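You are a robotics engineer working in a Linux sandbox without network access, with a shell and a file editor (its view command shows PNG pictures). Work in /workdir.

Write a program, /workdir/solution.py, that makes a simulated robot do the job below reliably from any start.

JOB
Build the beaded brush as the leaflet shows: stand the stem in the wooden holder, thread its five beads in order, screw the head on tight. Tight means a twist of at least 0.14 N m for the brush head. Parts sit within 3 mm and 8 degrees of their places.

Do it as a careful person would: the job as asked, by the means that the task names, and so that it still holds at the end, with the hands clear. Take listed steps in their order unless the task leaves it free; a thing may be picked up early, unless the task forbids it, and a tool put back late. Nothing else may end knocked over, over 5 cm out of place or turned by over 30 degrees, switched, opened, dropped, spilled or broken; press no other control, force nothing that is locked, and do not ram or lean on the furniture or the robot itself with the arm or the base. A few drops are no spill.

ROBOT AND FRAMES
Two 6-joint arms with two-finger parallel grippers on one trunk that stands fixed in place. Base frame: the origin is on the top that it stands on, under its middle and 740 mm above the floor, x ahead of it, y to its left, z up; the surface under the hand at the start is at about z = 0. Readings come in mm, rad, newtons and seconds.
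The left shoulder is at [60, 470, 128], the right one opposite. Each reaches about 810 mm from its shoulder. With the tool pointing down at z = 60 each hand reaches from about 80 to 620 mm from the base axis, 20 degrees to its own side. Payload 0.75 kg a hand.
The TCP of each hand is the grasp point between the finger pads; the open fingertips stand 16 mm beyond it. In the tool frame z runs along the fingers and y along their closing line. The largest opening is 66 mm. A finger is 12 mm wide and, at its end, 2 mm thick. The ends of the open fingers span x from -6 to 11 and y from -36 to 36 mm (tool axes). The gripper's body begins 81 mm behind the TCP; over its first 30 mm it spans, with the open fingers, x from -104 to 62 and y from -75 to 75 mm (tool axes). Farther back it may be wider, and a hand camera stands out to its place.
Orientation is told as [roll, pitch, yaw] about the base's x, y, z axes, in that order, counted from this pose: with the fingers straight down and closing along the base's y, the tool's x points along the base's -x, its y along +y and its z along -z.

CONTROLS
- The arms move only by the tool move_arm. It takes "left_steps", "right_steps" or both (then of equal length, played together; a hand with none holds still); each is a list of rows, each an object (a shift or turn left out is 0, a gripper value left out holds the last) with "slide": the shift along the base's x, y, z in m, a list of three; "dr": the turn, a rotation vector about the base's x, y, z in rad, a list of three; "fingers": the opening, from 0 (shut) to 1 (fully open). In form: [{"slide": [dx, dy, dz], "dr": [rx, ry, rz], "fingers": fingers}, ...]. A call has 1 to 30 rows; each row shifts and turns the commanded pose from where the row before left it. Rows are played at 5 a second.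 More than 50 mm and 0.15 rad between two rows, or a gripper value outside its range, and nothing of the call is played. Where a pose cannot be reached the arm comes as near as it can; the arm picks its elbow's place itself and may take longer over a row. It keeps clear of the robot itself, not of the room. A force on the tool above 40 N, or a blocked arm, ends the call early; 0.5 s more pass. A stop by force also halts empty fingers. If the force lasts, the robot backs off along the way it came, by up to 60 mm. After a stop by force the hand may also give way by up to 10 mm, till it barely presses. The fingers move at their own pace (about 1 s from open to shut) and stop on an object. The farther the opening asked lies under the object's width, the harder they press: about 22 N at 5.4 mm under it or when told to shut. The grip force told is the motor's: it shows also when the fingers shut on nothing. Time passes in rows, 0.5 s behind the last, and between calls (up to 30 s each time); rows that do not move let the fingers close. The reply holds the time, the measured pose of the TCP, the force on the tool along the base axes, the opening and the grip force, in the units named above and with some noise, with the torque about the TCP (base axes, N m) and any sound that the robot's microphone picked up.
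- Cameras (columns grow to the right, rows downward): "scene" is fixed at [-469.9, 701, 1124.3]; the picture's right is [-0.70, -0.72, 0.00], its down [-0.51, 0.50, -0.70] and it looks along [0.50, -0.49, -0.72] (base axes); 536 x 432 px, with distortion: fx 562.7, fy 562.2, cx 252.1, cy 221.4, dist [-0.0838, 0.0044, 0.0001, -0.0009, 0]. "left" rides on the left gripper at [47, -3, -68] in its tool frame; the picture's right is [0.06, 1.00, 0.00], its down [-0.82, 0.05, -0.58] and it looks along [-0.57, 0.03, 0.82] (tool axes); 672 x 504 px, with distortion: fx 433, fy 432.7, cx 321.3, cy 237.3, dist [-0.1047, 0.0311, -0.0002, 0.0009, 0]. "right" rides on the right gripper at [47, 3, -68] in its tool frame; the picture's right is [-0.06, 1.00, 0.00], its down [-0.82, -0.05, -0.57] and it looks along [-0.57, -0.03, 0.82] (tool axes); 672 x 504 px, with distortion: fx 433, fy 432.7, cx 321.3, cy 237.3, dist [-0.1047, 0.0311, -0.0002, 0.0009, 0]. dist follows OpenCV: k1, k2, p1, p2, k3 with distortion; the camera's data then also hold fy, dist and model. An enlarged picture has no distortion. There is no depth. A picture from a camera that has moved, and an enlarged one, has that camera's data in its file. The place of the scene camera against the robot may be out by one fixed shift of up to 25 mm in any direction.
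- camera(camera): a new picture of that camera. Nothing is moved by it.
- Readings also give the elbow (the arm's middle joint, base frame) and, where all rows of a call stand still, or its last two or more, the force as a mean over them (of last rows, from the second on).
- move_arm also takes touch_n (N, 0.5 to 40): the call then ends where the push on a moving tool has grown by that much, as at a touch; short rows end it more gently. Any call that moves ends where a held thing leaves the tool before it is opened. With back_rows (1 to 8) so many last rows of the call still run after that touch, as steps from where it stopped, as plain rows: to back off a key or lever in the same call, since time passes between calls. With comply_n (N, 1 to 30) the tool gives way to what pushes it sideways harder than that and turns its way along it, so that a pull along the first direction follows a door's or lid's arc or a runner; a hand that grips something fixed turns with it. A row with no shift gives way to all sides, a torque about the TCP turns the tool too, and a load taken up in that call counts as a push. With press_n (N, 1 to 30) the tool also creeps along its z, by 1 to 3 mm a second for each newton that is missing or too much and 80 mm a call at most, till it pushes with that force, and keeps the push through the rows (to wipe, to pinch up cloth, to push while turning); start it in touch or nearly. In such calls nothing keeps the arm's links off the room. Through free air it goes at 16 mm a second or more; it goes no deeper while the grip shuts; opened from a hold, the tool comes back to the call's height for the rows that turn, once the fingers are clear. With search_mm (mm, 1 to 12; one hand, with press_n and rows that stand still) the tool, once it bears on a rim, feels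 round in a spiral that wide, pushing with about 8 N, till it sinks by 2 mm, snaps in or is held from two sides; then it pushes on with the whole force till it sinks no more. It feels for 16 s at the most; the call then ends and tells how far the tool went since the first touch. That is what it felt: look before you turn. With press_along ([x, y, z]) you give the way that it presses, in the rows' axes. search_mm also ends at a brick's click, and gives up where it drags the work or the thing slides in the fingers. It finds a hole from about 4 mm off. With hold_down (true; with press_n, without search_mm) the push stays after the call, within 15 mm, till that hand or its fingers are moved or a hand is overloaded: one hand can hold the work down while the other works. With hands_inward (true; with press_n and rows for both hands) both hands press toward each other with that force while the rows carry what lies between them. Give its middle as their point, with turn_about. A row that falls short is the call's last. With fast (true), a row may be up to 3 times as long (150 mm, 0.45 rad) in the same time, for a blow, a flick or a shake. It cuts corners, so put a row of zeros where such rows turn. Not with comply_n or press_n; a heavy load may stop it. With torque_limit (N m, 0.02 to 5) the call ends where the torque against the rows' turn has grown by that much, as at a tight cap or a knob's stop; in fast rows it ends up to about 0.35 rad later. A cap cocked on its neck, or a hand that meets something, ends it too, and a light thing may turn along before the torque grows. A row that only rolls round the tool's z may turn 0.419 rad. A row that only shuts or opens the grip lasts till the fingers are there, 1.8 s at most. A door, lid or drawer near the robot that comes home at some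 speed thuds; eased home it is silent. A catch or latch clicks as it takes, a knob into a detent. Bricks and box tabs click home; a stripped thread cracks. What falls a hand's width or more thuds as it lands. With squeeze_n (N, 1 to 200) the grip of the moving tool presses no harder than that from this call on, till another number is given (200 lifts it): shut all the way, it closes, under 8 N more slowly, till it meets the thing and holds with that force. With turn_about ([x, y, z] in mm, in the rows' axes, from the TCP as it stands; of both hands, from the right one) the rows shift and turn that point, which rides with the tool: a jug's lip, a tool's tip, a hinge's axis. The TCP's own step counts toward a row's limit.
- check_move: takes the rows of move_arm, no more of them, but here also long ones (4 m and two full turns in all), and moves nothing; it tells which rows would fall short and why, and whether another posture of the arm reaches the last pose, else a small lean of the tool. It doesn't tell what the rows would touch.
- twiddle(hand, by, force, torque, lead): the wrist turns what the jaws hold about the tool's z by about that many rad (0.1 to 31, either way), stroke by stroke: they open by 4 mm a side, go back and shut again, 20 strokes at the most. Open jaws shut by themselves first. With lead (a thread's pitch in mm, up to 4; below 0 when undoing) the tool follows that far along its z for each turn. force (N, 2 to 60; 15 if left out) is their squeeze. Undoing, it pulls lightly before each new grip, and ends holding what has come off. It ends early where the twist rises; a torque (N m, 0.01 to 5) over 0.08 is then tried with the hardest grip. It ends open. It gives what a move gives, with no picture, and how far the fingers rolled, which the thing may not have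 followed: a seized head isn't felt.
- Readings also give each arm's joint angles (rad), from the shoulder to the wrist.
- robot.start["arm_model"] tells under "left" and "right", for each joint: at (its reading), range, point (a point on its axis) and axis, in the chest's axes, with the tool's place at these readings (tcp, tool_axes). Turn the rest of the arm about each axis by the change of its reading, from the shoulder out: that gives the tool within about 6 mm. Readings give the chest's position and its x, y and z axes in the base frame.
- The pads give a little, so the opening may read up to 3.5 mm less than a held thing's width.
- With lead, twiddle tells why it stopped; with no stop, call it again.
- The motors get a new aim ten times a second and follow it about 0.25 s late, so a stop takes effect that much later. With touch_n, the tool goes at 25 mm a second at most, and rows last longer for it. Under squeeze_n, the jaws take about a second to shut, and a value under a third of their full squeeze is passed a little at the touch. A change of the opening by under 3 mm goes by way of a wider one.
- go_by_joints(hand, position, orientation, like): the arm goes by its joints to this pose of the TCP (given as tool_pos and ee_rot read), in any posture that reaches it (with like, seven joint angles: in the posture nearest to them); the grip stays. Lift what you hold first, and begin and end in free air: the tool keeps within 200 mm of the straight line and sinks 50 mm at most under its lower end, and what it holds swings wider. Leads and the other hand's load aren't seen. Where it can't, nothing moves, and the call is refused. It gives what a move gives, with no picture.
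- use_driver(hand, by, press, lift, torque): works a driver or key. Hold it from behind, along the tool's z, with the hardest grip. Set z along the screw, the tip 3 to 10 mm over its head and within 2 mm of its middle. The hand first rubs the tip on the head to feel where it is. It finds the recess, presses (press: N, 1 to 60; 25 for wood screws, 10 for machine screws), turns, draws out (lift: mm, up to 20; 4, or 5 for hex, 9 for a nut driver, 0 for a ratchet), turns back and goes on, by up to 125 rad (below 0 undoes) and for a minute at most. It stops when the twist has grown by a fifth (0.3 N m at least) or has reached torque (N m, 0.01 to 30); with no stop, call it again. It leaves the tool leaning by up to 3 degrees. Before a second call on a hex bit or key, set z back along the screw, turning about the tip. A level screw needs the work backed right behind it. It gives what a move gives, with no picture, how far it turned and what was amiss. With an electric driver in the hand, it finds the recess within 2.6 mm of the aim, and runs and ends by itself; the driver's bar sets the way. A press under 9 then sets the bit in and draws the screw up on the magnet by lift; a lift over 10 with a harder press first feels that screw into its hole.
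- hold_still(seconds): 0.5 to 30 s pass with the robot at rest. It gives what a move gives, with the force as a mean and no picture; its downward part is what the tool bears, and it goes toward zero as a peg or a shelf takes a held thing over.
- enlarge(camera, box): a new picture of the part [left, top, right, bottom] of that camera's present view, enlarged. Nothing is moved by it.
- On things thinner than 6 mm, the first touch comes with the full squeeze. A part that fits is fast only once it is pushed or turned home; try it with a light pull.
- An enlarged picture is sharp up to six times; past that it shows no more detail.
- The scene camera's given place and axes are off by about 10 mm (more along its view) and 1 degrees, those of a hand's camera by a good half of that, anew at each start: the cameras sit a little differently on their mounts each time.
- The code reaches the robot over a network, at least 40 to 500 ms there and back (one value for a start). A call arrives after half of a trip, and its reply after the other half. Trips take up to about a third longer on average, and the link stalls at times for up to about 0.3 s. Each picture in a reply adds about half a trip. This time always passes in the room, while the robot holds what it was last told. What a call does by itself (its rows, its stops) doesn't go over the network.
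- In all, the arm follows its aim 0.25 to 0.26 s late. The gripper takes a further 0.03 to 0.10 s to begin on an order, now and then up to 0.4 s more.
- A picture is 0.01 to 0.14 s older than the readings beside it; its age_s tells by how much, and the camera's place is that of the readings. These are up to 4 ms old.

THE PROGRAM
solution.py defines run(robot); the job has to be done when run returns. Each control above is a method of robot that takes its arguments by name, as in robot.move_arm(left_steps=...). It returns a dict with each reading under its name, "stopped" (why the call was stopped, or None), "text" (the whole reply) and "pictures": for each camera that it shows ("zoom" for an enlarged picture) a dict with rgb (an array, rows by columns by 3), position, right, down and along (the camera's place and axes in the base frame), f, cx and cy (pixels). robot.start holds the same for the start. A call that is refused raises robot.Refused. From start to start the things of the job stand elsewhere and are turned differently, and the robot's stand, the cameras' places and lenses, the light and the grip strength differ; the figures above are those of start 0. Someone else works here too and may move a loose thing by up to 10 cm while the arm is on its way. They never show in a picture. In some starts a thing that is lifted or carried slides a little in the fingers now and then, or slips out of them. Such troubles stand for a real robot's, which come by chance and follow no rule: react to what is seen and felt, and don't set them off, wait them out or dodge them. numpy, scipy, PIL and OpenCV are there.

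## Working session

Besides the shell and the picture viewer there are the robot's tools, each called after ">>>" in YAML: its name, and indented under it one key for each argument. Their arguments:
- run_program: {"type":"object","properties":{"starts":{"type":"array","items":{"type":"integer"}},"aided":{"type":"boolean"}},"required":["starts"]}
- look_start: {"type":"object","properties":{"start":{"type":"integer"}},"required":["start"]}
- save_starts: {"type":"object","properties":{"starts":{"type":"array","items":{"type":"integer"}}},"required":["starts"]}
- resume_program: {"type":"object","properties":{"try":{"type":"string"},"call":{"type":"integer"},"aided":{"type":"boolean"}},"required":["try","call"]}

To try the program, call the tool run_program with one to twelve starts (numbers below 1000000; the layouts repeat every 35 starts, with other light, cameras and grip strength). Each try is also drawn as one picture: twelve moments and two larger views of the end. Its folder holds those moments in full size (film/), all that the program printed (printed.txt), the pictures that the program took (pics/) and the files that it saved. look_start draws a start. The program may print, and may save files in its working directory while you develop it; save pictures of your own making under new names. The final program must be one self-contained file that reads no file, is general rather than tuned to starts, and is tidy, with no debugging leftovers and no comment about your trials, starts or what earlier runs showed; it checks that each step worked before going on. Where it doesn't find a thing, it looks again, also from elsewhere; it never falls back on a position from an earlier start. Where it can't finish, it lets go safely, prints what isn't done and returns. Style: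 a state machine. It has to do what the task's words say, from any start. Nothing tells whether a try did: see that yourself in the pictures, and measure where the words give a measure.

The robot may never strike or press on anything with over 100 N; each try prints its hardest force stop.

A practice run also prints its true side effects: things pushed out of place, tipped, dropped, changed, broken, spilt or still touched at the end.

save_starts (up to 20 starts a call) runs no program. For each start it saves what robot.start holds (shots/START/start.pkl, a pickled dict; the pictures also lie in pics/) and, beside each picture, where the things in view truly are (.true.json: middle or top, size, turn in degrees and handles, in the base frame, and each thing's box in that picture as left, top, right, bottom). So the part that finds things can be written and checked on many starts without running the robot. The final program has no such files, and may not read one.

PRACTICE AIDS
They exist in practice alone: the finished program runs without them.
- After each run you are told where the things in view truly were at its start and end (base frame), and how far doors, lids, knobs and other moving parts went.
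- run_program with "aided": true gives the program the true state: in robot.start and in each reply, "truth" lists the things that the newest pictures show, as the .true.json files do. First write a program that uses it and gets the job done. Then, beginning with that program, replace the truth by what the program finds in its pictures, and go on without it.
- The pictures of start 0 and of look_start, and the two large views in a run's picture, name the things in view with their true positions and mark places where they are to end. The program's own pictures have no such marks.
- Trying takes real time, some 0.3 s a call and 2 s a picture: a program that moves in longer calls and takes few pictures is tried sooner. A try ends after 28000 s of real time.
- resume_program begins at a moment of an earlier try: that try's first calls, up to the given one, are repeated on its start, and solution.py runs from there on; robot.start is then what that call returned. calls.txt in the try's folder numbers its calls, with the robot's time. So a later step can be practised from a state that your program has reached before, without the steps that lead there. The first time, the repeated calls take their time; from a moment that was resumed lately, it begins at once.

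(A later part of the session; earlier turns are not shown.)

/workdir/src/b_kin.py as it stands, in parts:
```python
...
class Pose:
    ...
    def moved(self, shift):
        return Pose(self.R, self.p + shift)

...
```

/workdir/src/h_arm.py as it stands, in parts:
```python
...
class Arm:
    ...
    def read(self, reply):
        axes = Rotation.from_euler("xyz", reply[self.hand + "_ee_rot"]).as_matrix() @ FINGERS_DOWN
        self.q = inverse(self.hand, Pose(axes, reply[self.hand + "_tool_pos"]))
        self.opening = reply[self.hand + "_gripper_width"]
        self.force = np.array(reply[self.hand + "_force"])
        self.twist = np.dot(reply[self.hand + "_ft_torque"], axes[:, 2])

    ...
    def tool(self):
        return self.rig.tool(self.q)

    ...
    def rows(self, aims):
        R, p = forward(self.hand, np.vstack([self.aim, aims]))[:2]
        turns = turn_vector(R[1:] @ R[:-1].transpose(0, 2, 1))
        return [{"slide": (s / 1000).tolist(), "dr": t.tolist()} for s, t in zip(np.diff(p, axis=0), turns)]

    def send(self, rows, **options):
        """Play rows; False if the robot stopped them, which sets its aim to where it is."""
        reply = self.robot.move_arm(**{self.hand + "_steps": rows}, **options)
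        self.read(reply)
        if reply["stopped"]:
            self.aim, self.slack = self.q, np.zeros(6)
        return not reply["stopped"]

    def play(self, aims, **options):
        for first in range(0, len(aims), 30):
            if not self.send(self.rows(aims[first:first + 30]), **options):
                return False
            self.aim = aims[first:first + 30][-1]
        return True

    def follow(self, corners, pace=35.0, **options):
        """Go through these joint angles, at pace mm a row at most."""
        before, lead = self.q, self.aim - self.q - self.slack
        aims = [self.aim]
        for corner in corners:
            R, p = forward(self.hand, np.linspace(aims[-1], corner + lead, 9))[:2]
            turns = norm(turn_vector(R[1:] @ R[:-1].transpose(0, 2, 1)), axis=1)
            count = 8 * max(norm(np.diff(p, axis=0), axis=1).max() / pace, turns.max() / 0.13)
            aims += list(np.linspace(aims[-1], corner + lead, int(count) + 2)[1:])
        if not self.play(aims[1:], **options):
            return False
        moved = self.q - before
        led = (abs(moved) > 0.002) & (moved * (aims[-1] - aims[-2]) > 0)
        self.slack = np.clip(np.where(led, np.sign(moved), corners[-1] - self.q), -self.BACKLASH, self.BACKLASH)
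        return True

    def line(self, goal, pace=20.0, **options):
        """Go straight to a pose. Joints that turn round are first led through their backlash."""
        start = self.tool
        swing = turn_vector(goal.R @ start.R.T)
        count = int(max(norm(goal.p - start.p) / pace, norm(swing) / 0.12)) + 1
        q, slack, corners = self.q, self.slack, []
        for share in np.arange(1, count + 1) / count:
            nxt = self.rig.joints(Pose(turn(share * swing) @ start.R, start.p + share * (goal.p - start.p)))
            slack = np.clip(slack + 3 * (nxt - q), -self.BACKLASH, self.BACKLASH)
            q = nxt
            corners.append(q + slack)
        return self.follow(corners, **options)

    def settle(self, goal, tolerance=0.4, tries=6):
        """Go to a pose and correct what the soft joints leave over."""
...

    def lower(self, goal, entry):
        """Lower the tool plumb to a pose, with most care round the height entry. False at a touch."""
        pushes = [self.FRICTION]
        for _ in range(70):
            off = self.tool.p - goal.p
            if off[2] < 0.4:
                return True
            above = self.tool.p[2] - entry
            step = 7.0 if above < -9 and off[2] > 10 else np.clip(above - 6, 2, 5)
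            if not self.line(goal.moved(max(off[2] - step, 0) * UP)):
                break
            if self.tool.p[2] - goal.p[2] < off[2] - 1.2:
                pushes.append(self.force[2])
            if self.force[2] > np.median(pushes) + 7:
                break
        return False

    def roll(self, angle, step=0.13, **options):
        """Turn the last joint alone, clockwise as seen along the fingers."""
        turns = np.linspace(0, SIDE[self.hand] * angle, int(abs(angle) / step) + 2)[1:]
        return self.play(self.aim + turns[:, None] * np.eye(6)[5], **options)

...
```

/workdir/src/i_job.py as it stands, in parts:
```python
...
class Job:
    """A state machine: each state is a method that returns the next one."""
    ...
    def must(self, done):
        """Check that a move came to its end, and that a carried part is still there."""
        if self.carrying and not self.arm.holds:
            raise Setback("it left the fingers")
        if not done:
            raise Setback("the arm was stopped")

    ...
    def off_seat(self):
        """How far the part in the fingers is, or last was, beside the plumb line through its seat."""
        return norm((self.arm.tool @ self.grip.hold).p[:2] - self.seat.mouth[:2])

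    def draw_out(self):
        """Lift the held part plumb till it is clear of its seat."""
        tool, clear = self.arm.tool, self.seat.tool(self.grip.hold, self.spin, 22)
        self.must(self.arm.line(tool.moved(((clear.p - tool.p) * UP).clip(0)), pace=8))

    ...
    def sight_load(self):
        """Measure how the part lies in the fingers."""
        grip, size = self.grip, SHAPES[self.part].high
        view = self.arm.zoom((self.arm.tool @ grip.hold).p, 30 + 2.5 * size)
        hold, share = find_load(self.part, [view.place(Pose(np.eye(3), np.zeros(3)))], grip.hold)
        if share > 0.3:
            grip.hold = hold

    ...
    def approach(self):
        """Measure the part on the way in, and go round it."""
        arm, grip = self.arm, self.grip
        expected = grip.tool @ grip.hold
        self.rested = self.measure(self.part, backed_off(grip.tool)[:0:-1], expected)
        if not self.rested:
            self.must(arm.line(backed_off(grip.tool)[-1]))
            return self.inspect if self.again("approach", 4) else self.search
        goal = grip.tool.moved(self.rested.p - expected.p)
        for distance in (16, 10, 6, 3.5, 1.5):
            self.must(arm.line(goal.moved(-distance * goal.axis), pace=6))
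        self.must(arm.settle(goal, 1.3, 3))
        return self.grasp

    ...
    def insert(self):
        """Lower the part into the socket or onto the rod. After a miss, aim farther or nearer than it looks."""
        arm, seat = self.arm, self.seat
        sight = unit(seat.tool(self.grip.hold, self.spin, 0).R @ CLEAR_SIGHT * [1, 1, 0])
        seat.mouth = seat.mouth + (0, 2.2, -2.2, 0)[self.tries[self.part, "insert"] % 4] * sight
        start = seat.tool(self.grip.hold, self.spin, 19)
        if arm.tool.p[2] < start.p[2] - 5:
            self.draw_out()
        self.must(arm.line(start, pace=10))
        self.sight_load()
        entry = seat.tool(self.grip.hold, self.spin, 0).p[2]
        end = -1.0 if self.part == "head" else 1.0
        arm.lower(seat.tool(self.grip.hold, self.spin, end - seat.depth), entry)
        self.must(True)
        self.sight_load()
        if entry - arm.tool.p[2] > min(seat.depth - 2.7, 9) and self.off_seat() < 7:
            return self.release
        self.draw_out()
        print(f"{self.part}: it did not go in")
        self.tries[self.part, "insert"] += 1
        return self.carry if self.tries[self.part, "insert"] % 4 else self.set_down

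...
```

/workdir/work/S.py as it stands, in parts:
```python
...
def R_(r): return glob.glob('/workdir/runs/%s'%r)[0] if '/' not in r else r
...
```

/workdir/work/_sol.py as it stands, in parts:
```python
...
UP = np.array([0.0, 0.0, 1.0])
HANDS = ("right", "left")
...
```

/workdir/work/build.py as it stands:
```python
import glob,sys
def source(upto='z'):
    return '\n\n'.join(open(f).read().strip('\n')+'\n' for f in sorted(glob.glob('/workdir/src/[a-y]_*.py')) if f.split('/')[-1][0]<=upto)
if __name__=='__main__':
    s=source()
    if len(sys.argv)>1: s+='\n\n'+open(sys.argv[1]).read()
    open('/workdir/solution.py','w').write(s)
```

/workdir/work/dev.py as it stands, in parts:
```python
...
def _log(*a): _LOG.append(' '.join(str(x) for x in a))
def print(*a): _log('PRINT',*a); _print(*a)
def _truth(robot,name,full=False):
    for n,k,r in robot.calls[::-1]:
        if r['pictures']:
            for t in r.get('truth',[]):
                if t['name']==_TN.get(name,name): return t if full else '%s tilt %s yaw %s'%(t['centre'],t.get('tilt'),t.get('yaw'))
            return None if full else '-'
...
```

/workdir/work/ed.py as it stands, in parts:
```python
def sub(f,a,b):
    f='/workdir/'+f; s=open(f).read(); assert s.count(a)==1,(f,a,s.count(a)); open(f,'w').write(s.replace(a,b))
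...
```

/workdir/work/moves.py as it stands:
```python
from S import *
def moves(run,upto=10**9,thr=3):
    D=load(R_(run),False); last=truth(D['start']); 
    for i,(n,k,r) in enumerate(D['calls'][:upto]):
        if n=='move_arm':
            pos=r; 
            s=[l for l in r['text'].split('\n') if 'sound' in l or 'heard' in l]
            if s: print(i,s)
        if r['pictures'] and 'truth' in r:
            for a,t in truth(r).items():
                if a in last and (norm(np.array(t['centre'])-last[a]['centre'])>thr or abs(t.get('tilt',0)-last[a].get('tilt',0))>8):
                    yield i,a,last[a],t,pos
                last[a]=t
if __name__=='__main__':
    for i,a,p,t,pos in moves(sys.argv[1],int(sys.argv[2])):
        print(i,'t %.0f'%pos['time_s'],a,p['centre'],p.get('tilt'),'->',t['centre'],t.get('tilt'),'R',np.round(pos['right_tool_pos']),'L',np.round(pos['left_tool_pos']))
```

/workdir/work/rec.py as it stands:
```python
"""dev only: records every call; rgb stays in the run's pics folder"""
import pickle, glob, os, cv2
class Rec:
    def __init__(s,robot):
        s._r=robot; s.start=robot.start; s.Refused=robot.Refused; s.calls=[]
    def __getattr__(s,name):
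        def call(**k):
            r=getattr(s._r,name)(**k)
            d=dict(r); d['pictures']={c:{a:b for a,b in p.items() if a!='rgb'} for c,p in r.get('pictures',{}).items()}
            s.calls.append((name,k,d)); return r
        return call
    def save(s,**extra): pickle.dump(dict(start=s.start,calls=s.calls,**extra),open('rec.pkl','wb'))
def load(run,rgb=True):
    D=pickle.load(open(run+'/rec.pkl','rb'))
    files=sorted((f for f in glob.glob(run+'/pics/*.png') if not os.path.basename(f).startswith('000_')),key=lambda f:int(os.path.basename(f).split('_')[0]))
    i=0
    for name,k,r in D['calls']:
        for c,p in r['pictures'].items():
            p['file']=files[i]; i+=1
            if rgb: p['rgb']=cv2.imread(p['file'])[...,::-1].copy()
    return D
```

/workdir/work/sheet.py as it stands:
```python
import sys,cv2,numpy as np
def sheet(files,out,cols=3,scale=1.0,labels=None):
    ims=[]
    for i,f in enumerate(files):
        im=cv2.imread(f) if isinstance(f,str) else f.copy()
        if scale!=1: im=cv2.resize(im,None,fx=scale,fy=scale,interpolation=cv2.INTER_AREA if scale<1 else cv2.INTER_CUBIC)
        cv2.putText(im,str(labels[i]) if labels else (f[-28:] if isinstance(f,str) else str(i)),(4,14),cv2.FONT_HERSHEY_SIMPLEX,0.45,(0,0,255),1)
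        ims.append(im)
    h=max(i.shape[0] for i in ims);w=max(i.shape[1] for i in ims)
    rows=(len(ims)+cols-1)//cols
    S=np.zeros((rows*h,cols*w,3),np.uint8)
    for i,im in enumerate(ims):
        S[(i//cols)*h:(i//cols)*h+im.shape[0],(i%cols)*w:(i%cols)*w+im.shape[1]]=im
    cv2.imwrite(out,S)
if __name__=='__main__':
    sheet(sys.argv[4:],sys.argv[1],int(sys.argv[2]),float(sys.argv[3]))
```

```bash
cd /workdir && export OMP_NUM_THREADS=1 OPENBLAS_NUM_THREADS=1; cat work/S.py; cd work; python3 moves.py 026_start49 900 | cut -c1-220; grep -n -A28 'INSPECT \[purple' ../runs/026_start49/log.txt | cut -c1-200
```

```text
import sys; sys.path.insert(0,'/workdir/work')
import build
open('/workdir/work/_sol.py','w').write(build.source())
from _sol import *
import pickle,glob,os,time
from rec import load
from sheet import sheet
np.set_printoptions(suppress=True,linewidth=200,precision=2)
def truth(r): return {t['name']+('' if 'board' not in t['name'] else str(int(t['size'][0]))):t for t in r['truth']}
def alltruth(D):
    T=truth(D['start'])
    for n,k,r in D['calls']:
        if 'truth' in r:
            for a,b in truth(r).items(): T.setdefault(a,b)
    return T
def survey_views(D,n=8):
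    rigs={h:Rig(h,D['start']) for h in HANDS}; views=[]
    for h in HANDS:
        V=[View(rigs[h],r['pictures'][h],D['start'][h+'_gripper_width']) for nm,k,r in D['calls'] if h in r['pictures']][:n]
        rigs[h].balance(V); views+=V
    return rigs,views
def bgr(v,gain=140): return np.ascontiguousarray(np.clip(v.rgb*v.rig.gains*[.87,1,1.13]*gain,0,255).astype(np.uint8)[...,::-1])
def cal15(rig):
    rig.errors=np.r_[np.radians([-0.3,-0.05,0.18,0.95,-0.54,-0.24]),-0.8,-1.6,0.7,np.radians([-0.59,-0.36,0.2])]
    rig.fingertips=Pose(rig.mount().R,rig.told_mount.p+[5.7,10.7,1.1]).local(FINGERTIPS)
def closeups():
    L=pickle.load(open('/workdir/runs/008_start15/log.pkl','rb')); rig=Rig('right',L['start']); cal15(rig)
    V=[View(rig,e['pic'],66.) for e in [e for e in L['log'] if 'pic' in e][:28]]; rig.balance(V[::2])
    return rig,V,truth(L['start'])
def dots(im,v,P,col=(0,0,255),r=1):
    for u in v.project(np.atleast_2d(P)):
        if abs(u).max()<2000: cv2.circle(im,(int(round(u[0]*16)),int(round(u[1]*16))),int(r*16),col,-1,cv2.LINE_AA,4)
    return im
def overlay(v,shape,pose,im=None,col=(0,0,255),r=1,**k):
    return dots(bgr(v) if im is None else im,v,shown_edges(v,shape,pose,**k)[0],col,r)
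def crop(im,v,p,mm,size=300):
    u=v.project(np.array(p,float)); k=size/(mm*v.scale(np.array(p,float))); M=np.array([[k,0,size/2-k*u[0]],[0,k,size/2-k*u[1]]]); return cv2.warpAffine(im,M,(size,size),flags=cv2.INTER_CUBIC)
SURVEYS={int(r.split('start')[1]):r for r in glob.glob('/workdir/runs/01[178]_*')}
TN={'head':'brush head','stem':'brush stem'}
def fulltruth(n,D):
    T=alltruth(D)
    for f in glob.glob('/workdir/shots/%d/pics/*.true.json'%n):
        import json
        j=json.load(open(f)); j=j if isinstance(j,list) else j.get('things',[])
        for a,b in truth({'truth':j}).items(): T.setdefault(a,b)
    return T
def calibrated(n):
    D=load(SURVEYS[n]); rigs,views=survey_views(D); T=alltruth(D); f='/workdir/work/cache/cal%d.pkl'%n
    if not os.path.exists(f):
        for h in HANDS: find_fingertips([v for v in views if v.rig is rigs[h]])
        for v in views: v.place()
        P=adjust(list(rigs.values()),first_marks(views))
        off=np.median([P[k]-T[k]['centre'] for k in P if k in T],0)*[1,1,0]
        pickle.dump(({h:(r.errors,r.fingertips) for h,r in rigs.items()},off,P),open(f,'wb'))
    c,off,P=pickle.load(open(f,'rb'))
    for h in HANDS: rigs[h].errors,rigs[h].fingertips=c[h]
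    for v in views: v.place()
    return rigs,views,T,off,P
def R_(r): return glob.glob('/workdir/runs/%s'%r)[0] if '/' not in r else r
_D={}
def case(run,i):
    """args, out, world, case dict of a recorded perception call"""
    run=R_(run)
    if run not in _D: _D.clear(); _D[run]=load(run,False)
    D=_D[run]; c=D['cases'][i]; rigs={}
    for h in HANDS:
        rigs[h]=Rig(h,D['start']); rigs[h].errors,rigs[h].fingertips,rigs[h].gains=c['rigs'][h]
    def un(x):
        if isinstance(x,list): return [un(y) for y in x]
        if isinstance(x,tuple) and x and isinstance(x[0],str) and x[0][0]=='#':
            if x[0]=='#pose': return Pose(x[1],x[2])
            if x[0]=='#solid': return Solid(x[1])
            if x[0]=='#shape': return SHAPES[x[1]]
            if x[0]=='#world':
                w=World(); w.poses={k:un(v) for k,v in x[1].items()}; return w
            if x[0]=='#arm':
                a=Arm.__new__(Arm); a.hand=x[1]; a.rig=rigs[x[1]]; a.q=x[2]; return a
            if x[0]=='#view':
                r=D['calls'][x[2]][2]; p=dict(next(iter(r['pictures'].values()))); p['rgb']=cv2.imread(p['file'])[...,::-1].copy()
                v=View(rigs[x[1]],p,x[3]); v.truth=truth(r) if 'truth' in r else {}; v.place(un(x[4])); v.fingers+=[Solid(s) for s in (x[5] if len(x)>5 else [])]; return v
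        return x
    return un(c['args']),un(c['out']),un(c['world']),c
def cases(run,f):
    run=R_(run)
    if run not in _D: _D.clear(); _D[run]=load(run,False)
    return [i for i,c in enumerate(_D[run]['cases']) if c['f']==f]
def arms_at(run,i,call=None):
    """world and arms at a recorded case"""
    a,o,w,c=case(run,i); D=_D[R_(run)]; arms=[]
    r=[r for n,k,r in D['calls'][:call or c['call']] if n=='move_arm'][-1]
    for h in HANDS:
        arm=Arm.__new__(Arm); arm.hand=h; arm.rig=Rig(h,D['start']); arm.rig.errors,arm.rig.fingertips,arm.rig.gains=c['rigs'][h]; arm.read(r); arms.append(arm)
    return w,arms
88 t 140 brush stem [57.0, -252.0, 68.0] 0 -> [55.0, -254.0, 100.0] 0 R [  61. -257.   76.] L [221. 474. 291.]
92 t 146 brush stem [55.0, -254.0, 100.0] 0 -> [204.0, -97.0, 111.0] 3 R [ 204. -103.   86.] L [221. 474. 291.]
94 t 147 brush stem [204.0, -97.0, 111.0] 3 -> [211.0, -94.0, 109.0] 3 R [212. -99.  84.] L [221. 474. 291.]
96 t 150 brush stem [211.0, -94.0, 109.0] 3 -> [167.0, -119.0, 109.0] 2 R [ 169. -124.   84.] L [221. 474. 291.]
98 t 152 brush stem [167.0, -119.0, 109.0] 2 -> [176.0, -102.0, 106.0] 2 R [ 177. -106.   81.] L [221. 474. 291.]
117 t 172 brush stem [176.0, -102.0, 106.0] 2 -> [180.0, -100.0, 73.0] 0 R [ 180. -103.   48.] L [221. 474. 291.]
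152 t 224 teal bead [165.0, 256.0, 9.0] 0 -> [162.0, 256.0, 43.0] 0 R [ 218. -476.  300.] L [165. 260.  50.]
156 t 230 teal bead [162.0, 256.0, 43.0] 0 -> [154.0, -101.0, 172.0] 1 R [ 218. -476.  300.] L [ 151. -100.  184.]
158 t 232 teal bead [154.0, -101.0, 172.0] 1 -> [155.0, -107.0, 169.0] 2 R [ 218. -476.  300.] L [ 152. -106.  181.]
160 t 234 teal bead [155.0, -107.0, 169.0] 2 -> [200.0, -80.0, 158.0] 1 R [ 218. -476.  300.] L [197. -80. 170.]
162 t 236 teal bead [200.0, -80.0, 158.0] 1 -> [179.0, -98.0, 167.0] 2 R [ 218. -476.  300.] L [177. -97. 178.]
188 t 265 teal bead [179.0, -98.0, 167.0] 2 -> [180.0, -101.0, 55.0] 2 R [ 218. -476.  301.] L [ 175. -100.   67.]
225 t 320 white bead [290.0, -29.0, 7.0] 0 -> [288.0, -30.0, 35.0] 1 R [288. -29.  46.] L [220. 476. 297.]
228 t 323 white bead [288.0, -30.0, 35.0] 1 -> [209.0, -98.0, 169.0] 1 R [212. -98. 181.] L [220. 476. 298.]
230 t 324 white bead [209.0, -98.0, 169.0] 1 -> [204.0, -102.0, 164.0] 2 R [ 207. -103.  177.] L [220. 476. 298.]
232 t 327 white bead [204.0, -102.0, 164.0] 2 -> [157.0, -86.0, 164.0] 1 R [160. -86. 177.] L [220. 476. 298.]
234 t 329 white bead [157.0, -86.0, 164.0] 1 -> [178.0, -100.0, 160.0] 1 R [ 181. -100.  172.] L [220. 476. 298.]
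256 t 353 white bead [178.0, -100.0, 160.0] 1 -> [179.0, -102.0, 71.0] 2 R [ 181. -102.   84.] L [220. 476. 298.]
291 t 405 pink bead [64.0, 91.0, 10.0] 0 -> [64.0, 91.0, 41.0] 1 R [ 218. -475.  299.] L [63. 88. 54.]
295 t 410 pink bead [64.0, 91.0, 41.0] 1 -> [152.0, -101.0, 171.0] 0 R [ 218. -475.  299.] L [ 152. -102.  184.]
297 t 412 pink bead [152.0, -101.0, 171.0] 0 -> [154.0, -105.0, 166.0] 0 R [ 218. -475.  300.] L [ 154. -106.  179.]
299 t 414 pink bead [154.0, -105.0, 166.0] 0 -> [206.0, -93.0, 162.0] 1 R [ 218. -475.  300.] L [206. -94. 174.]
301 t 416 pink bead [206.0, -93.0, 162.0] 1 -> [180.0, -100.0, 163.0] 1 R [ 218. -475.  300.] L [ 181. -101.  175.]
326 t 443 pink bead [180.0, -100.0, 163.0] 1 -> [180.0, -102.0, 87.0] 0 R [ 218. -475.  301.] L [ 180. -103.   99.]
365 t 508 gold bead [261.0, -154.0, 6.0] 0 -> [258.0, -155.0, 38.0] 1 R [ 257. -154.   50.] L [222. 475. 302.]
369 t 512 gold bead [258.0, -155.0, 38.0] 1 -> [205.0, -105.0, 154.0] 1 R [ 208. -106.  166.] L [222. 475. 302.]
371 t 514 gold bead [205.0, -105.0, 154.0] 1 -> [205.0, -102.0, 160.0] 1 R [ 208. -102.  172.] L [222. 475. 302.]
373 t 516 gold bead [205.0, -102.0, 160.0] 1 -> [157.0, -87.0, 162.0] 2 R [160. -88. 176.] L [222. 475. 302.]
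375 t 518 gold bead [157.0, -87.0, 162.0] 2 -> [178.0, -99.0, 160.0] 2 R [180. -99. 173.] L [222. 475. 302.]
394 t 538 gold bead [178.0, -99.0, 160.0] 2 -> [179.0, -102.0, 103.0] 2 R [ 181. -101.  117.] L [222. 475. 303.]
433 t 600 purple bead [203.0, 50.0, 19.0] 0 -> [200.0, 49.0, 42.0] 1 R [199.  49.  50.] L [227. 476. 297.]
433 t 600 parts board200 [170.0, 110.0, 9.0] 0 -> [174.0, 116.0, 9.0] 0 R [199.  49.  50.] L [227. 476. 297.]
433 t 600 black bead [145.0, 135.0, 17.0] 0 -> [149.0, 141.0, 17.0] 0 R [199.  49.  50.] L [227. 476. 297.]
433 t 600 orange bead [195.0, 160.0, 19.0] 0 -> [198.0, 166.0, 19.0] 0 R [199.  49.  50.] L [227. 476. 297.]
437 t 606 purple bead [200.0, 49.0, 42.0] 1 -> [205.0, -105.0, 169.0] 0 R [ 207. -104.  178.] L [227. 476. 297.]
439 t 608 purple bead [205.0, -105.0, 169.0] 0 -> [206.0, -102.0, 161.0] 0 R [ 208. -101.  170.] L [227. 476. 297.]
441 t 610 purple bead [206.0, -102.0, 161.0] 0 -> [156.0, -92.0, 160.0] 1 R [159. -89. 170.] L [226. 475. 297.]
443 t 612 purple bead [156.0, -92.0, 160.0] 1 -> [180.0, -100.0, 162.0] 1 R [183. -99. 171.] L [226. 475. 297.]
460 t 630 purple bead [180.0, -100.0, 162.0] 1 -> [181.0, -100.0, 119.0] 1 R [183. -98. 128.] L [226. 475. 298.]
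499 t 698 brush head [152.0, -52.0, 35.0] 0 -> [151.0, -50.0, 62.0] 1 R [ 218. -472.  293.] L [150. -50.  76.]
503 t 702 brush head [151.0, -50.0, 62.0] 1 -> [149.0, -93.0, 199.0] 2 R [ 218. -472.  293.] L [149. -92. 212.]
505 t 704 brush head [149.0, -93.0, 199.0] 2 -> [151.0, -95.0, 180.0] 1 R [ 218. -472.  293.] L [152. -95. 194.]
507 t 706 brush head [151.0, -95.0, 180.0] 1 -> [198.0, -78.0, 188.0] 1 R [ 218. -472.  293.] L [198. -78. 202.]
509 t 708 brush head [198.0, -78.0, 188.0] 1 -> [179.0, -95.0, 195.0] 0 R [ 218. -472.  293.] L [179. -95. 209.]
524 t 724 brush head [179.0, -95.0, 195.0] 0 -> [179.0, -100.0, 163.0] 0 R [ 217. -472.  294.] L [ 179. -100.  177.]
119:INSPECT [purple bead right] call 400 t 39
120-    recognise #49 purple bead [201.5  51.4  19.1] tilt 0 yaw 102 edges 0.67
121-    truth [203.0, 50.0, 19.0] tilt 0 yaw 48.0 open 66.0 twist 0.02
122-PLAN [purple bead left] call 412 t 40
123-    grips #50 270 right slant 0.40 open 39
124-APPROACH [purple bead right] call 418 t 43
125-    sharpen #51 purple bead d[ 0.4  1.  -6.4] tilt 0 edges 0.73
126-    truth [203.0, 50.0, 19.0] tilt 0 yaw 48.0 open 39.7 twist 0.04
127-GRASP [purple bead right] call 430 t 43
128-CARRY [purple bead right] call 433 t 43
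129-    find_load #52 d[ 0.9 -0.1 -2. ] turn [ 0.6 -1.2  0. ] share 0.65
130-    find_load #53 d[ 0.   0.  -0.1] turn [0.2 0.2 0.1] share 0.62
131-ALIGN [purple bead right] call 438 t 44
132-    find_tip #54 d[ 0.2  0.2 -0.3]
133-INSERT [purple bead right] call 442 t 44
134-    find_load #55 d[0. 0. 0.] turn [-0.   0.   0.2] share 0.59
135-    lower True 15:0.5/4 14:0.7/6 9:1.1/5 6:0.7/6 4:0.4/6 1:0.9/5 -1:0.2/5 -4:0.5/5 -6:0.7/5 -8:1.2/5 -9:0.1/6 -16:1.4/6 -20:0.9/5 -21:0.3/6 -23:0.4/5 -24:0.6/6
136-    find_load #56 d[ 0.1  0.  -0.1] turn [ 57.9   1.9 139.6] share 0.64
137-    truth [181.0, -100.0, 119.0] tilt 1 yaw -5.0 open 19.5 twist 0.04
138-RELEASE [purple bead right] call 461 t 44
139-    sharpen #57 purple bead d[0.3 0.1 0. ] tilt 0 edges 0.66
140-    truth [180.0, -100.0, 118.0] tilt 0 yaw -5.0 open 39.4 twist 0.03
141-INSPECT [head right] call 466 t 45
142-    recognise #58 head [151.8 -50.7  29.2] tilt 0 yaw 50 edges 0.47
143-    truth [152.0, -52.0, 35.0] tilt 0 yaw -51.0 open 66.0 twist 0.03
144-PLAN [head right] call 479 t 45
145-    grips #59 242 left slant 0.40 open 45
146-APPROACH [head left] call 485 t 52
147-    sharpen #60 head d[-1.5  0.8  1.3] tilt 1 edges 0.48
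```

```bash
cd /workdir/work && export OMP_NUM_THREADS=1 OPENBLAS_NUM_THREADS=1; cat > t66.py <<'E'
from S import *
run=R_(sys.argv[1]); D=load(run,False)
for i in range(int(sys.argv[2]),int(sys.argv[3])):
    n,k,r=D['calls'][i]
    if n=='move_arm':
        h=[h for h in HANDS if h+'_steps' in k][0]
        print(i,n,len(k[h+'_steps']),'t %.1f'%r['time_s'],np.array(r[h+'_tool_pos']),np.array(r[h+'_force']),r[h+'_gripper_width'],(r['stopped'] or '')[:40])
    else: print(i,n,[os.path.basename(p['file']) for p in r['pictures'].values()],{t['name']:t['centre'] for t in r.get('truth',[]) if any(s in t['name'] for s in sys.argv[4:])})
E
python3 t66.py 026_start49 410 436 purple parts
```

```text
410 move_arm 17 t 564.9 [234.2  78.8  67.2] [-4.9  8.5  0.2] 66.0 
411 camera ['457_left.png'] {'purple bead': [203.0, 50.0, 19.0], 'parts board': [57.0, -283.0, 12.0]}
412 check_move [] {'purple bead': [203.0, 50.0, 19.0], 'parts board': [57.0, -283.0, 12.0]}
413 move_arm 20 t 574.8 [229.6 474.3 297.8] [ 7.3 -1.4  5.3] 66.0 
414 check_move [] {'purple bead': [203.0, 50.0, 19.0], 'parts board': [57.0, -283.0, 12.0]}
415 move_arm 2 t 576.4 [ 216.9 -472.8  299.1] [ 3.1 -0.4  0.7] 39.7 
416 check_move [] {'purple bead': [203.0, 50.0, 19.0], 'parts board': [57.0, -283.0, 12.0]}
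417 move_arm 22 t 582.1 [226.5  24.6  75.9] [ -6.8 -13.8  -0.7] 39.7 
418 move_arm 1 t 583.2 [217.2  33.1  78.8] [-0.4 -4.  -4.6] 39.7 
419 enlarge ['465_zoom.png'] {'purple bead': [203.0, 50.0, 19.0], 'parts board': [57.0, -283.0, 12.0]}
420 move_arm 2 t 585.2 [208.7  42.2  62.3] [2.3 3.9 5. ] 39.7 
421 enlarge ['467_zoom.png'] {'purple bead': [203.0, 50.0, 19.0], 'parts board': [57.0, -283.0, 12.0]}
422 move_arm 4 t 587.6 [204.2  44.4  42.1] [ 0.2 -0.8  4.3] 39.7 
423 move_arm 2 t 588.9 [204.3  46.   35.1] [ -4.3 -11.5   1.9] 39.7 
424 move_arm 1 t 590.0 [203.5  47.   30.8] [ -5.  -14.8   1.5] 39.7 
425 move_arm 1 t 591.1 [203.7  49.2  30. ] [ -5.1 -13.9   0.8] 39.7 
426 move_arm 1 t 592.3 [203.1  48.9  28.3] [ -6.5 -17.3   0.2] 39.7 
427 move_arm 1 t 593.3 [203.   50.9  28.6] [-0.9 -4.7  2.9] 39.7 
428 move_arm 1 t 594.5 [202.9  51.1  28.4] [-0.6 -1.4  3.5] 39.7 
429 move_arm 1 t 595.5 [201.7  50.5  27.3] [4.2 7.2 7.6] 39.7 
430 move_arm 2 t 597.2 [199.3  50.2  26.8] [ 0.  -2.8  5.6] 19.5 
431 move_arm 4 t 598.9 [199.2  48.5  30.2] [-0.2 -1.5 -7. ] 19.5 
432 move_arm 3 t 600.5 [199.4  48.9  49.7] [-2.1 -1.6 -7.6] 19.5 
433 enlarge ['480_zoom.png'] {'purple bead': [200.0, 49.0, 42.0], 'parts board': [57.0, -283.0, 12.0]}
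434 check_move [] {'purple bead': [201.0, 49.0, 44.0], 'parts board': [57.0, -283.0, 12.0]}
435 move_arm 8 t 604.2 [ 209.2 -100.2  219.3] [ 4.1 11.4  3.8] 19.5 
```

```bash
cd /workdir/work && export OMP_NUM_THREADS=1 OPENBLAS_NUM_THREADS=1; cat sheet.py; python3 - <<'E'
from S import *
P='/workdir/runs/026_start49/pics/'
ims=[cv2.imread(P+f) for f in ('457_left.png','465_zoom.png','467_zoom.png','480_zoom.png')]
ims=[cv2.resize(i,(600,450)) for i in ims]
cv2.imwrite('o.png',np.vstack([np.hstack(ims[:2]),np.hstack(ims[2:])]))
E
```

```text
import sys,cv2,numpy as np
def sheet(files,out,cols=3,scale=1.0,labels=None):
    ims=[]
    for i,f in enumerate(files):
        im=cv2.imread(f) if isinstance(f,str) else f.copy()
        if scale!=1: im=cv2.resize(im,None,fx=scale,fy=scale,interpolation=cv2.INTER_AREA if scale<1 else cv2.INTER_CUBIC)
        cv2.putText(im,str(labels[i]) if labels else (f[-28:] if isinstance(f,str) else str(i)),(4,14),cv2.FONT_HERSHEY_SIMPLEX,0.45,(0,0,255),1)
        ims.append(im)
    h=max(i.shape[0] for i in ims);w=max(i.shape[1] for i in ims)
    rows=(len(ims)+cols-1)//cols
    S=np.zeros((rows*h,cols*w,3),np.uint8)
    for i,im in enumerate(ims):
        S[(i//cols)*h:(i//cols)*h+im.shape[0],(i%cols)*w:(i%cols)*w+im.shape[1]]=im
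    cv2.imwrite(out,S)
if __name__=='__main__':
    sheet(sys.argv[4:],sys.argv[1],int(sys.argv[2]),float(sys.argv[3]))
```

View /workdir/work/o.png

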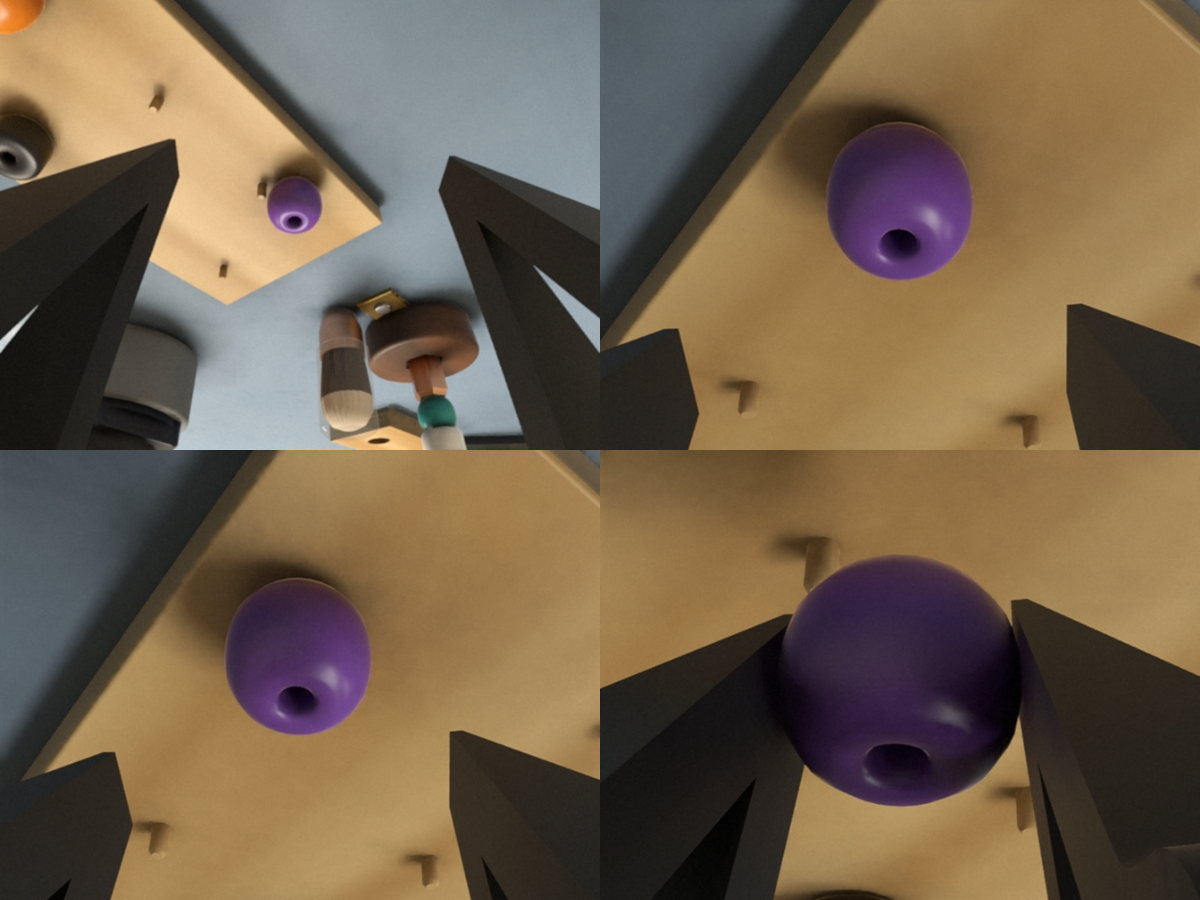

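```bash
cd /workdir/work && export OMP_NUM_THREADS=1 OPENBLAS_NUM_THREADS=1; python3 t66.py 026_start47 376 397 gold; grep -n -A12 'INSPECT \[gold' ../runs/026_start47/log.txt | cut -c1-200; cat x1.py
```

```text
376 check_move [] {'gold bead': [85.0, 260.0, 6.0]}
377 move_arm 2 t 429.4 [ 49.1 238.7  48.1] [ 0.4  5.1 -0.4] 39.9 
378 check_move [] {'gold bead': [85.0, 260.0, 6.0]}
379 move_arm 25 t 435.4 [112.2 272.   65.4] [ 3.9 -8.7 -2.1] 39.9 
380 move_arm 1 t 436.3 [110.  273.9  66.6] [-0.3  0.6 -7.5] 39.9 
381 enlarge ['423_zoom.png'] {'gold bead': [85.0, 260.0, 6.0]}
382 move_arm 2 t 437.8 [100.2 268.8  37.9] [ 2.4 -0.2  6.4] 39.9 
383 enlarge ['425_zoom.png'] {'gold bead': [85.0, 260.0, 6.0]}
384 move_arm 2 t 439.4 [ 92.  264.3  29.6] [ 2.3 -1.   5.5] 39.9 
385 move_arm 2 t 440.5 [ 90.  262.9  22.7] [1.6 0.4 6.4] 39.9 
386 move_arm 1 t 441.4 [ 89.1 264.   20.3] [ 2.  -0.8  6.1] 39.9 
387 move_arm 1 t 442.4 [ 87.5 262.9  17.9] [ 2.6 -0.7  6. ] 39.9 
388 move_arm 1 t 443.3 [ 86.8 262.3  15.4] [2.6 2.  9.9] 40.3 
389 move_arm 1 t 444.2 [ 86.9 262.1  15.4] [ 6.8  5.3 20.2] 40.6 
390 move_arm 2 t 445.3 [ 85.8 262.3  15.3] [-0.8 -3.8 -1.3] 28.7 stopped in row 1 (left hand): the force 
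391 move_arm 2 t 446.7 [ 85.9 263.2  15.5] [ 0.9 -0.2  0.5] 20.5 
392 move_arm 4 t 448.2 [ 84.7 266.2  30.2] [ 0.6  0.7 -9.3] 20.5 
393 move_arm 3 t 449.5 [ 86.5 264.6  50.8] [ 0.1 -2.3 -8.5] 20.5 
394 enlarge ['437_zoom.png'] {'gold bead': [83.0, 261.0, 42.0]}
395 check_move [] {'gold bead': [83.0, 261.0, 43.0]}
396 move_arm 13 t 453.5 [ 154.6 -100.   170. ] [-2.9 18.  -6.1] 20.5 
117:INSPECT [gold bead left] call 366 t 29
118-    recognise #48 gold bead [ 85.7 261.3   4.9] tilt 0 yaw -127 edges 0.67
119-    truth [85.0, 260.0, 6.0] tilt 0 yaw 127.0 open 66.0 twist 0.03
120-PLAN [gold bead left] call 376 t 30
121-    grips #49 191 left slant 0.40 open 40
122-APPROACH [gold bead left] call 380 t 31
123-    sharpen #50 gold bead d[-1.4 -0.7 -1.7] tilt 0 edges 0.70
124-    truth [85.0, 260.0, 6.0] tilt 0 yaw 127.0 open 40.6 twist -0.04
125-GRASP [gold bead left] call 390 t 31
126-    STOP stopped in row 1 (left hand): the force on the tool passed its limit at 46 N (the readings are from after the 
127-CARRY [gold bead left] call 394 t 31
128-    find_load #51 d[-0.5  0.2 -1.4] turn [ 0.5 -0.4 -0. ] share 0.62
129-    find_load #52 d[ 0.3 -0.  -0.2] turn [ 0.6  0.2 -0.2] share 0.60
def run(robot):
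    np.set_printoptions(suppress=True,precision=2,linewidth=200)
    job=Job(robot); job.begin(); arm=job.arms[0]; job.arm=arm
    job.swing(Pose(hand_axes(1.0,.4),[230,-120,200]))
    rng=np.random.default_rng(0)
    for size in (2,6,20,50):
        for k in (0,1,2,3,5):
            res=[]
            for rep in range(3):
                goal=Pose(hand_axes(1.0,.4),[230,-120,200]+size*.7*unit(rng.normal(size=3)))
                rows=arm.rows; arm.rows=lambda aims:rows(aims)+[{}]*k
                arm.line(goal); del arm.rows
                p=arm.tool.p; arm.read(robot.hold_still(seconds=1.5)); res+=[norm(arm.tool.p-p),norm(arm.tool.p-goal.p)]
            print(size,k,'creep',np.array(res[::2]),'final err',np.array(res[1::2]))
```

```bash
cd /workdir && cat work/ed.py; cat > /tmp/e.py <<'E'
import sys; sys.path.insert(0,'/workdir/work')
from ed import *
f='src/h_arm.py'
sub(f,'''    def play(self, aims, **options):
        for first in range(0, len(aims), 30):
            if not self.send(self.rows(aims[first:first + 30]), **options):
                return False
            self.aim = aims[first:first + 30][-1]
        return True

    def follow(self, corners, pace=35.0, **options):
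        """Go through these joint angles, at pace mm a row at most."""''','''    def play(self, aims, **options):
        for first in range(0, len(aims), 30):
            if not self.send(self.rows(aims[first:first + 30]), **options):
                return False
            self.aim = aims[first:first + 30][-1]
        return True

    def follow(self, corners, pace=35.0):
        """Go through these joint angles, at pace mm a row at most, and come to rest."""''')
sub(f,'''        if not self.play(aims[1:], **options):
            return False''','''        if not self.play(aims[1:] + aims[-1:] * 2):
            return False''')
sub(f,'''    def line(self, goal, pace=20.0, **options):''','''    def line(self, goal, pace=20.0):''')
sub(f,'''        return self.follow(corners, **options)''','''        return self.follow(corners)''')
sub(f,'''    def lower(self, goal, entry):''','''    def advance(self, goal):
        """Go along the fingers to a pose in short steps. Where they meet the table, stop and ease off."""
        pushes = [self.FRICTION]
        for distance in (16, 10, 6, 3.5, 1.5, 0, 0, 0):
            if not self.line(goal.moved(-distance * goal.axis), pace=6):
                return False
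            if distance < 6 and self.force[2] > np.median(pushes) + 4 or norm(self.tool.p - goal.p) < 1.2:
                break
            pushes.append(self.force[2])
        for _ in range(4):
            if self.force[2] > np.median(pushes) + 2:
                self.line(self.tool.moved(0.5 * UP))
        return True

    def lower(self, goal, entry):''')
f='src/i_job.py'
sub(f,'''        goal = grip.tool.moved(self.rested.p - expected.p)
        for distance in (16, 10, 6, 3.5, 1.5):
            self.must(arm.line(goal.moved(-distance * goal.axis), pace=6))
        self.must(arm.settle(goal, 1.3, 3))
''','''        self.must(arm.advance(grip.tool.moved(self.rested.p - expected.p)))
''')
E
python3 /tmp/e.py
cat > work/x2.py <<'E'
def _ins(self):
    arm,seat=self.arm,self.seat; robot=self.robot
    mouth=seat.mouth.copy(); np.set_printoptions(suppress=True,precision=1,linewidth=200)
    for off in [(1.5,0),(0,1.5),(-1.5,0),(0,-1.5),(2.2,2.2),(-2.2,2.2),(0,0)]:
        seat.mouth=mouth+[*off,0]
        arm.line(seat.tool(self.grip.hold,self.spin,19),pace=10); self.sight_load()
        entry=seat.tool(self.grip.hold,self.spin,0).p[2]
        goal=seat.tool(self.grip.hold,self.spin,1-seat.depth)
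        arm.lower(goal,entry); p0=arm.tool.p
        print('OFF',off,'depth %.1f'%(entry-p0[2]),'f',arm.force)
        if entry-p0[2]<9:
            t0=robot.calls[-1][2]['time_s']
            r=robot.move_arm(**{arm.hand+'_steps':[{}]*3},press_n=10,search_mm=4,press_along=[0,0,-1]); arm.read(r)
            print('   search: depth %.1f'%(entry-arm.tool.p[2]),'moved',arm.tool.p-p0,'f',arm.force,'t %.1f'%(r['time_s']-t0),'stopped',r['stopped'],'|',r['text'].split('\n')[0][:200]); _log(r['text'])
            arm.send([{}]*3); print('   still: depth %.1f'%(entry-arm.tool.p[2]),'f',arm.force)
            arm.aim,arm.slack=arm.q,np.zeros(6)
        self.sight_load()
        self.draw_out(); print('   out',arm.tool.p[2]-entry,arm.opening)
    return None
Job.insert=_ins
E
cat work/build.py; cat work/dev.py work/x2.py > work/_x.py; python3 work/build.py work/_x.py
```

```text
def sub(f,a,b):
    f='/workdir/'+f; s=open(f).read(); assert s.count(a)==1,(f,a,s.count(a)); open(f,'w').write(s.replace(a,b))
def cut(f,a,b,new):
    f='/workdir/'+f; s=open(f).read(); i=s.index(a); j=s.index(b,i) if b else len(s); open(f,'w').write(s[:i]+new+s[j:])
import glob,sys
def source(upto='z'):
    return '\n\n'.join(open(f).read().strip('\n')+'\n' for f in sorted(glob.glob('/workdir/src/[a-y]_*.py')) if f.split('/')[-1][0]<=upto)
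if __name__=='__main__':
    s=source()
    if len(sys.argv)>1: s+='\n\n'+open(sys.argv[1]).read()
    open('/workdir/solution.py','w').write(s)
```

>>> run_program:
  starts: [47,50]
  aided: true

```text
start 47: the program ran to its end; ended at 317 s after 215 calls; force stops 0; side effects: bb stem is still touched; picture: runs/028_start47/film.png
truly, at the start (base frame, mm): brush stem middle [106.0, -268.0, 68.0], turned -125.0 degrees; teal bead middle [98.0, -130.0, 9.0], turned 75.0 degrees; white bead middle [227.0, -231.0, 7.0], turned 22.0 degrees; pink bead middle [316.0, 176.0, 10.0], turned -176.0 degrees; gold bead middle [85.0, 260.0, 6.0], turned 127.0 degrees; purple bead middle [74.0, -65.0, 9.0], turned 127.0 degrees; brush head middle [216.0, -38.0, 35.0], turned -75.0 degrees; leaflet middle [372.0, -68.0, 133.0], turned -89.0 degrees; parts board middle [89.0, -292.0, 12.0], turned -125.0 degrees; orange bead middle [195.0, 160.0, 19.0], turned -90.0 degrees
truly, at the end (base frame, mm): brush stem middle [180.0, -100.0, 101.0], turned 30.0 degrees; teal bead middle [98.0, -130.0, 9.0], turned 75.0 degrees; white bead middle [227.0, -231.0, 7.0], turned 22.0 degrees; pink bead middle [316.0, 176.0, 10.0], turned -176.0 degrees; gold bead middle [85.0, 260.0, 6.0], turned 127.0 degrees; purple bead middle [74.0, -65.0, 9.0], turned 127.0 degrees; brush head middle [216.0, -38.0, 35.0], turned -75.0 degrees; leaflet middle [372.0, -68.0, 133.0], turned -89.0 degrees; parts board middle [170.0, 110.0, 9.0], turned -90.0 degrees; parts board middle [89.0, -292.0, 12.0], turned -125.0 degrees; black bead middle [145.0, 135.0, 17.0], turned -90.0 degrees; orange bead middle [195.0, 160.0, 19.0], turned -90.0 degrees
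OFF (1.5, 0) depth 13.8 f [-13.5  -2.9   3.3]
   out 16.837720787446386 16.8
OFF (0, 1.5) depth 12.8 f [ -4.9 -10.8   1.5]
   out 19.99059883808409 16.8
OFF (-1.5, 0) depth 12.7 f [ 0.6 -5.6  1.7]
   out 14.447424410622489 16.8
OFF (0, -1.5) depth 13.5 f [-0.7  7.1  2.7]
   out 10.753779521693097 16.8
OFF (2.2, 2.2) depth -0.9 f [ 2.3  2.5 13.8]
   search: depth 13.4 moved [ -4.2  -2.6 -14.3] f [-0.2 -3.2  2.9] t 9.1 stopped stopped in row 3 (right hand): it sank and bears again, or is held from two sides; the commanded pose is now the measured one | time_s: 264.6
   still: depth 13.2 f [-0.5 -1.9  1.4]
   out 16.465520060543298 16.8
OFF (-2.2, 2.2) depth -1.0 f [ 0.3 -0.2 15.6]
   search: depth 12.9 moved [  2.3  -2.7 -14. ] f [-0.1 -3.3  3.2] t 4.9 stopped stopped in row 3 (right hand): it sank and bears again, or is held from two sides; the commanded pose is now the measured one | time_s: 288.5
   still: depth 12.8 f [-0.4 -2.8  0.6]
   out 16.47904280077448 16.8
OFF (0, 0) depth 12.9 f [-4.1 -4.9  3.5]
   out 16.59222318440643 16.8
Not done: the stem is not fitted, the teal bead is not fitted, the white bead is not fitted, the pink bead is not fitted, the gold bead is not fitted, the purple bead is not fitted, the head is not fitted, the head is not tight.

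start 50: the program ran to its end; ended at 309 s after 209 calls; force stops 0; side effects: bb stem is still touched; picture: runs/028_start50/film.png
truly, at the start (base frame, mm): brush stem middle [123.0, -197.0, 68.0], turned -93.0 degrees; teal bead middle [108.0, 89.0, 9.0], turned 38.0 degrees; white bead middle [314.0, 1.0, 7.0], turned 8.0 degrees; pink bead middle [100.0, -8.0, 10.0], turned 68.0 degrees; gold bead middle [122.0, 42.0, 6.0], turned 2.0 degrees; purple bead middle [320.0, 143.0, 9.0], turned -147.0 degrees; brush head middle [175.0, -224.0, 35.0], turned -161.0 degrees; leaflet middle [465.0, -113.0, 133.0], turned -87.0 degrees; parts board middle [220.0, 160.0, 9.0], turned -90.0 degrees; black bead middle [195.0, 185.0, 17.0], turned -90.0 degrees; orange bead middle [245.0, 210.0, 19.0], turned -90.0 degrees; parts board middle [122.0, -227.0, 12.0], turned -93.0 degrees
truly, at the end (base frame, mm): brush stem middle [225.0, -49.0, 101.0], turned 31.0 degrees; teal bead middle [108.0, 89.0, 9.0], turned 38.0 degrees; white bead middle [314.0, 1.0, 7.0], turned 8.0 degrees; pink bead middle [100.0, -8.0, 10.0], turned 68.0 degrees; gold bead middle [122.0, 42.0, 6.0], turned 2.0 degrees; purple bead middle [320.0, 143.0, 9.0], turned -147.0 degrees; brush head middle [175.0, -224.0, 35.0], turned -161.0 degrees; parts board middle [122.0, -227.0, 12.0], turned -93.0 degrees; parts board middle [220.0, 160.0, 9.0], turned -90.0 degrees; leaflet middle [465.0, -113.0, 133.0], turned -87.0 degrees; black bead middle [195.0, 185.0, 17.0], turned -90.0 degrees; orange bead middle [245.0, 210.0, 19.0], turned -90.0 degrees
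OFF (1.5, 0) depth 12.9 f [-3.3  0.3  4.7]
   out 16.550569665952438 16.7
OFF (0, 1.5) depth 1.4 f [ 1.  -3.9 10.7]
   search: depth 13.3 moved [  0.4  -0.4 -12. ] f [-1.2 -2.1  1.3] t 6.8 stopped stopped in row 3 (right hand): it sank and bears again, or is held from two sides; the commanded pose is now the measured one | time_s: 176.5
   still: depth 13.1 f [-1.3 -1.4 -0.3]
   out 15.185718647263215 16.7
OFF (-1.5, 0) depth 2.0 f [ 5.5  0.  11.9]
   search: depth 13.4 moved [  0.4  -0.3 -11.4] f [-1.2 -0.8  0.5] t 2.9 stopped stopped in row 3 (right hand): it sank and bears again, or is held from two sides; the commanded pose is now the measured one | time_s: 201.1
   still: depth 13.3 f [-2.  -0.8 -0.8]
   out 16.451564597600886 16.7
OFF (0, -1.5) depth 12.7 f [ 7.9 16.9  9.2]
   out -2.563769221496109 17.1
OFF (2.2, 2.2) depth -7.2 f [ 3.3  2.  13. ]
   search: depth -5.1 moved [-9.3  7.5 -2.1] f [-5.6 -9.  10.7] t 8.1 stopped None | time_s: 258.2
   still: depth -5.1 f [-5.5 -8.9 10.1]
   out 9.600570546266482 16.7
OFF (-2.2, 2.2) depth -0.3 f [ 2.5 -1.  10.2]
   search: depth 13.1 moved [  1.4  -2.6 -13.4] f [-1.9 -1.3  1.2] t 7.4 stopped stopped in row 3 (right hand): it sank and bears again, or is held from two sides; the commanded pose is now the measured one | time_s: 281.7
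   still: depth 13.0 f [-1.8 -2.5 -0.4]
   out 16.230851619810792 16.7
OFF (0, 0) depth 12.7 f [2.7 2.5 4.7]
   out 15.556412807874196 16.7
Not done: the stem is not fitted, the teal bead is not fitted, the white bead is not fitted, the pink bead is not fitted, the gold bead is not fitted, the purple bead is not fitted, the head is not fitted, the head is not tight.
```

```bash
cd /workdir && cat > /tmp/e.py <<'E'
import sys; sys.path.insert(0,'/workdir/work')
from ed import *
f='src/h_arm.py'
sub(f,'''    def roll(self, angle''','''    def feel(self):
        """Feel round for the hole under a held part, and press the part in."""
        self.send([{}] * 3, press_n=10, press_along=[0, 0, -1], search_mm=4)
        self.aim, self.slack = self.q, np.zeros(6)

    def roll(self, angle''')
f='src/i_job.py'
sub(f,'''        self.must(True)
        self.sight_load()
''','''        self.must(True)
        if self.part == "stem" and entry - arm.tool.p[2] < 9:
            arm.feel()
        self.sight_load()
''')
E
python3 /tmp/e.py
cat > work/x3.py <<'E'
_old_ins=Job.insert
def _ins(self):
    if self.part=='stem': return _old_ins(self)
    arm,seat=self.arm,self.seat; robot=self.robot
    mouth=seat.mouth.copy(); np.set_printoptions(suppress=True,precision=1,linewidth=200)
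    for off in [(2.5,0),(0,2.5),(-2.5,0),(0,-2.5),(2.5,2.5),(-2.5,2.5),(-2.5,-2.5)]:
        seat.mouth=mouth+[*off,0]
        arm.line(seat.tool(self.grip.hold,self.spin,19),pace=10); self.sight_load()
        entry=seat.tool(self.grip.hold,self.spin,0).p[2]
        goal=seat.tool(self.grip.hold,self.spin,-12)
        arm.lower(goal,entry); p0=arm.tool.p
        print('OFF',off,'depth %.1f'%(entry-p0[2]),'f',arm.force)
        if entry-p0[2]<9:
            t0=robot.calls[-1][2]['time_s']
            r=robot.move_arm(**{arm.hand+'_steps':[{}]*3},press_n=8,search_mm=4,press_along=[0,0,-1]); arm.read(r)
            print('   search: depth %.1f'%(entry-arm.tool.p[2]),'moved',arm.tool.p-p0,'f',arm.force,'t %.1f'%(r['time_s']-t0),'stopped',(r['stopped'] or '')[30:100]); _log(r['text'])
            arm.aim,arm.slack=arm.q,np.zeros(6)
        self.sight_load()
        print('   off seat %.1f'%self.off_seat(),_truth(robot,self.part),_truth(robot,'stem'))
        self.draw_out()
        if not arm.holds: break
    return None
Job.insert=_ins
E
cat work/dev.py work/x3.py > work/_x.py; python3 work/build.py work/_x.py
```

```text
(no output)
```

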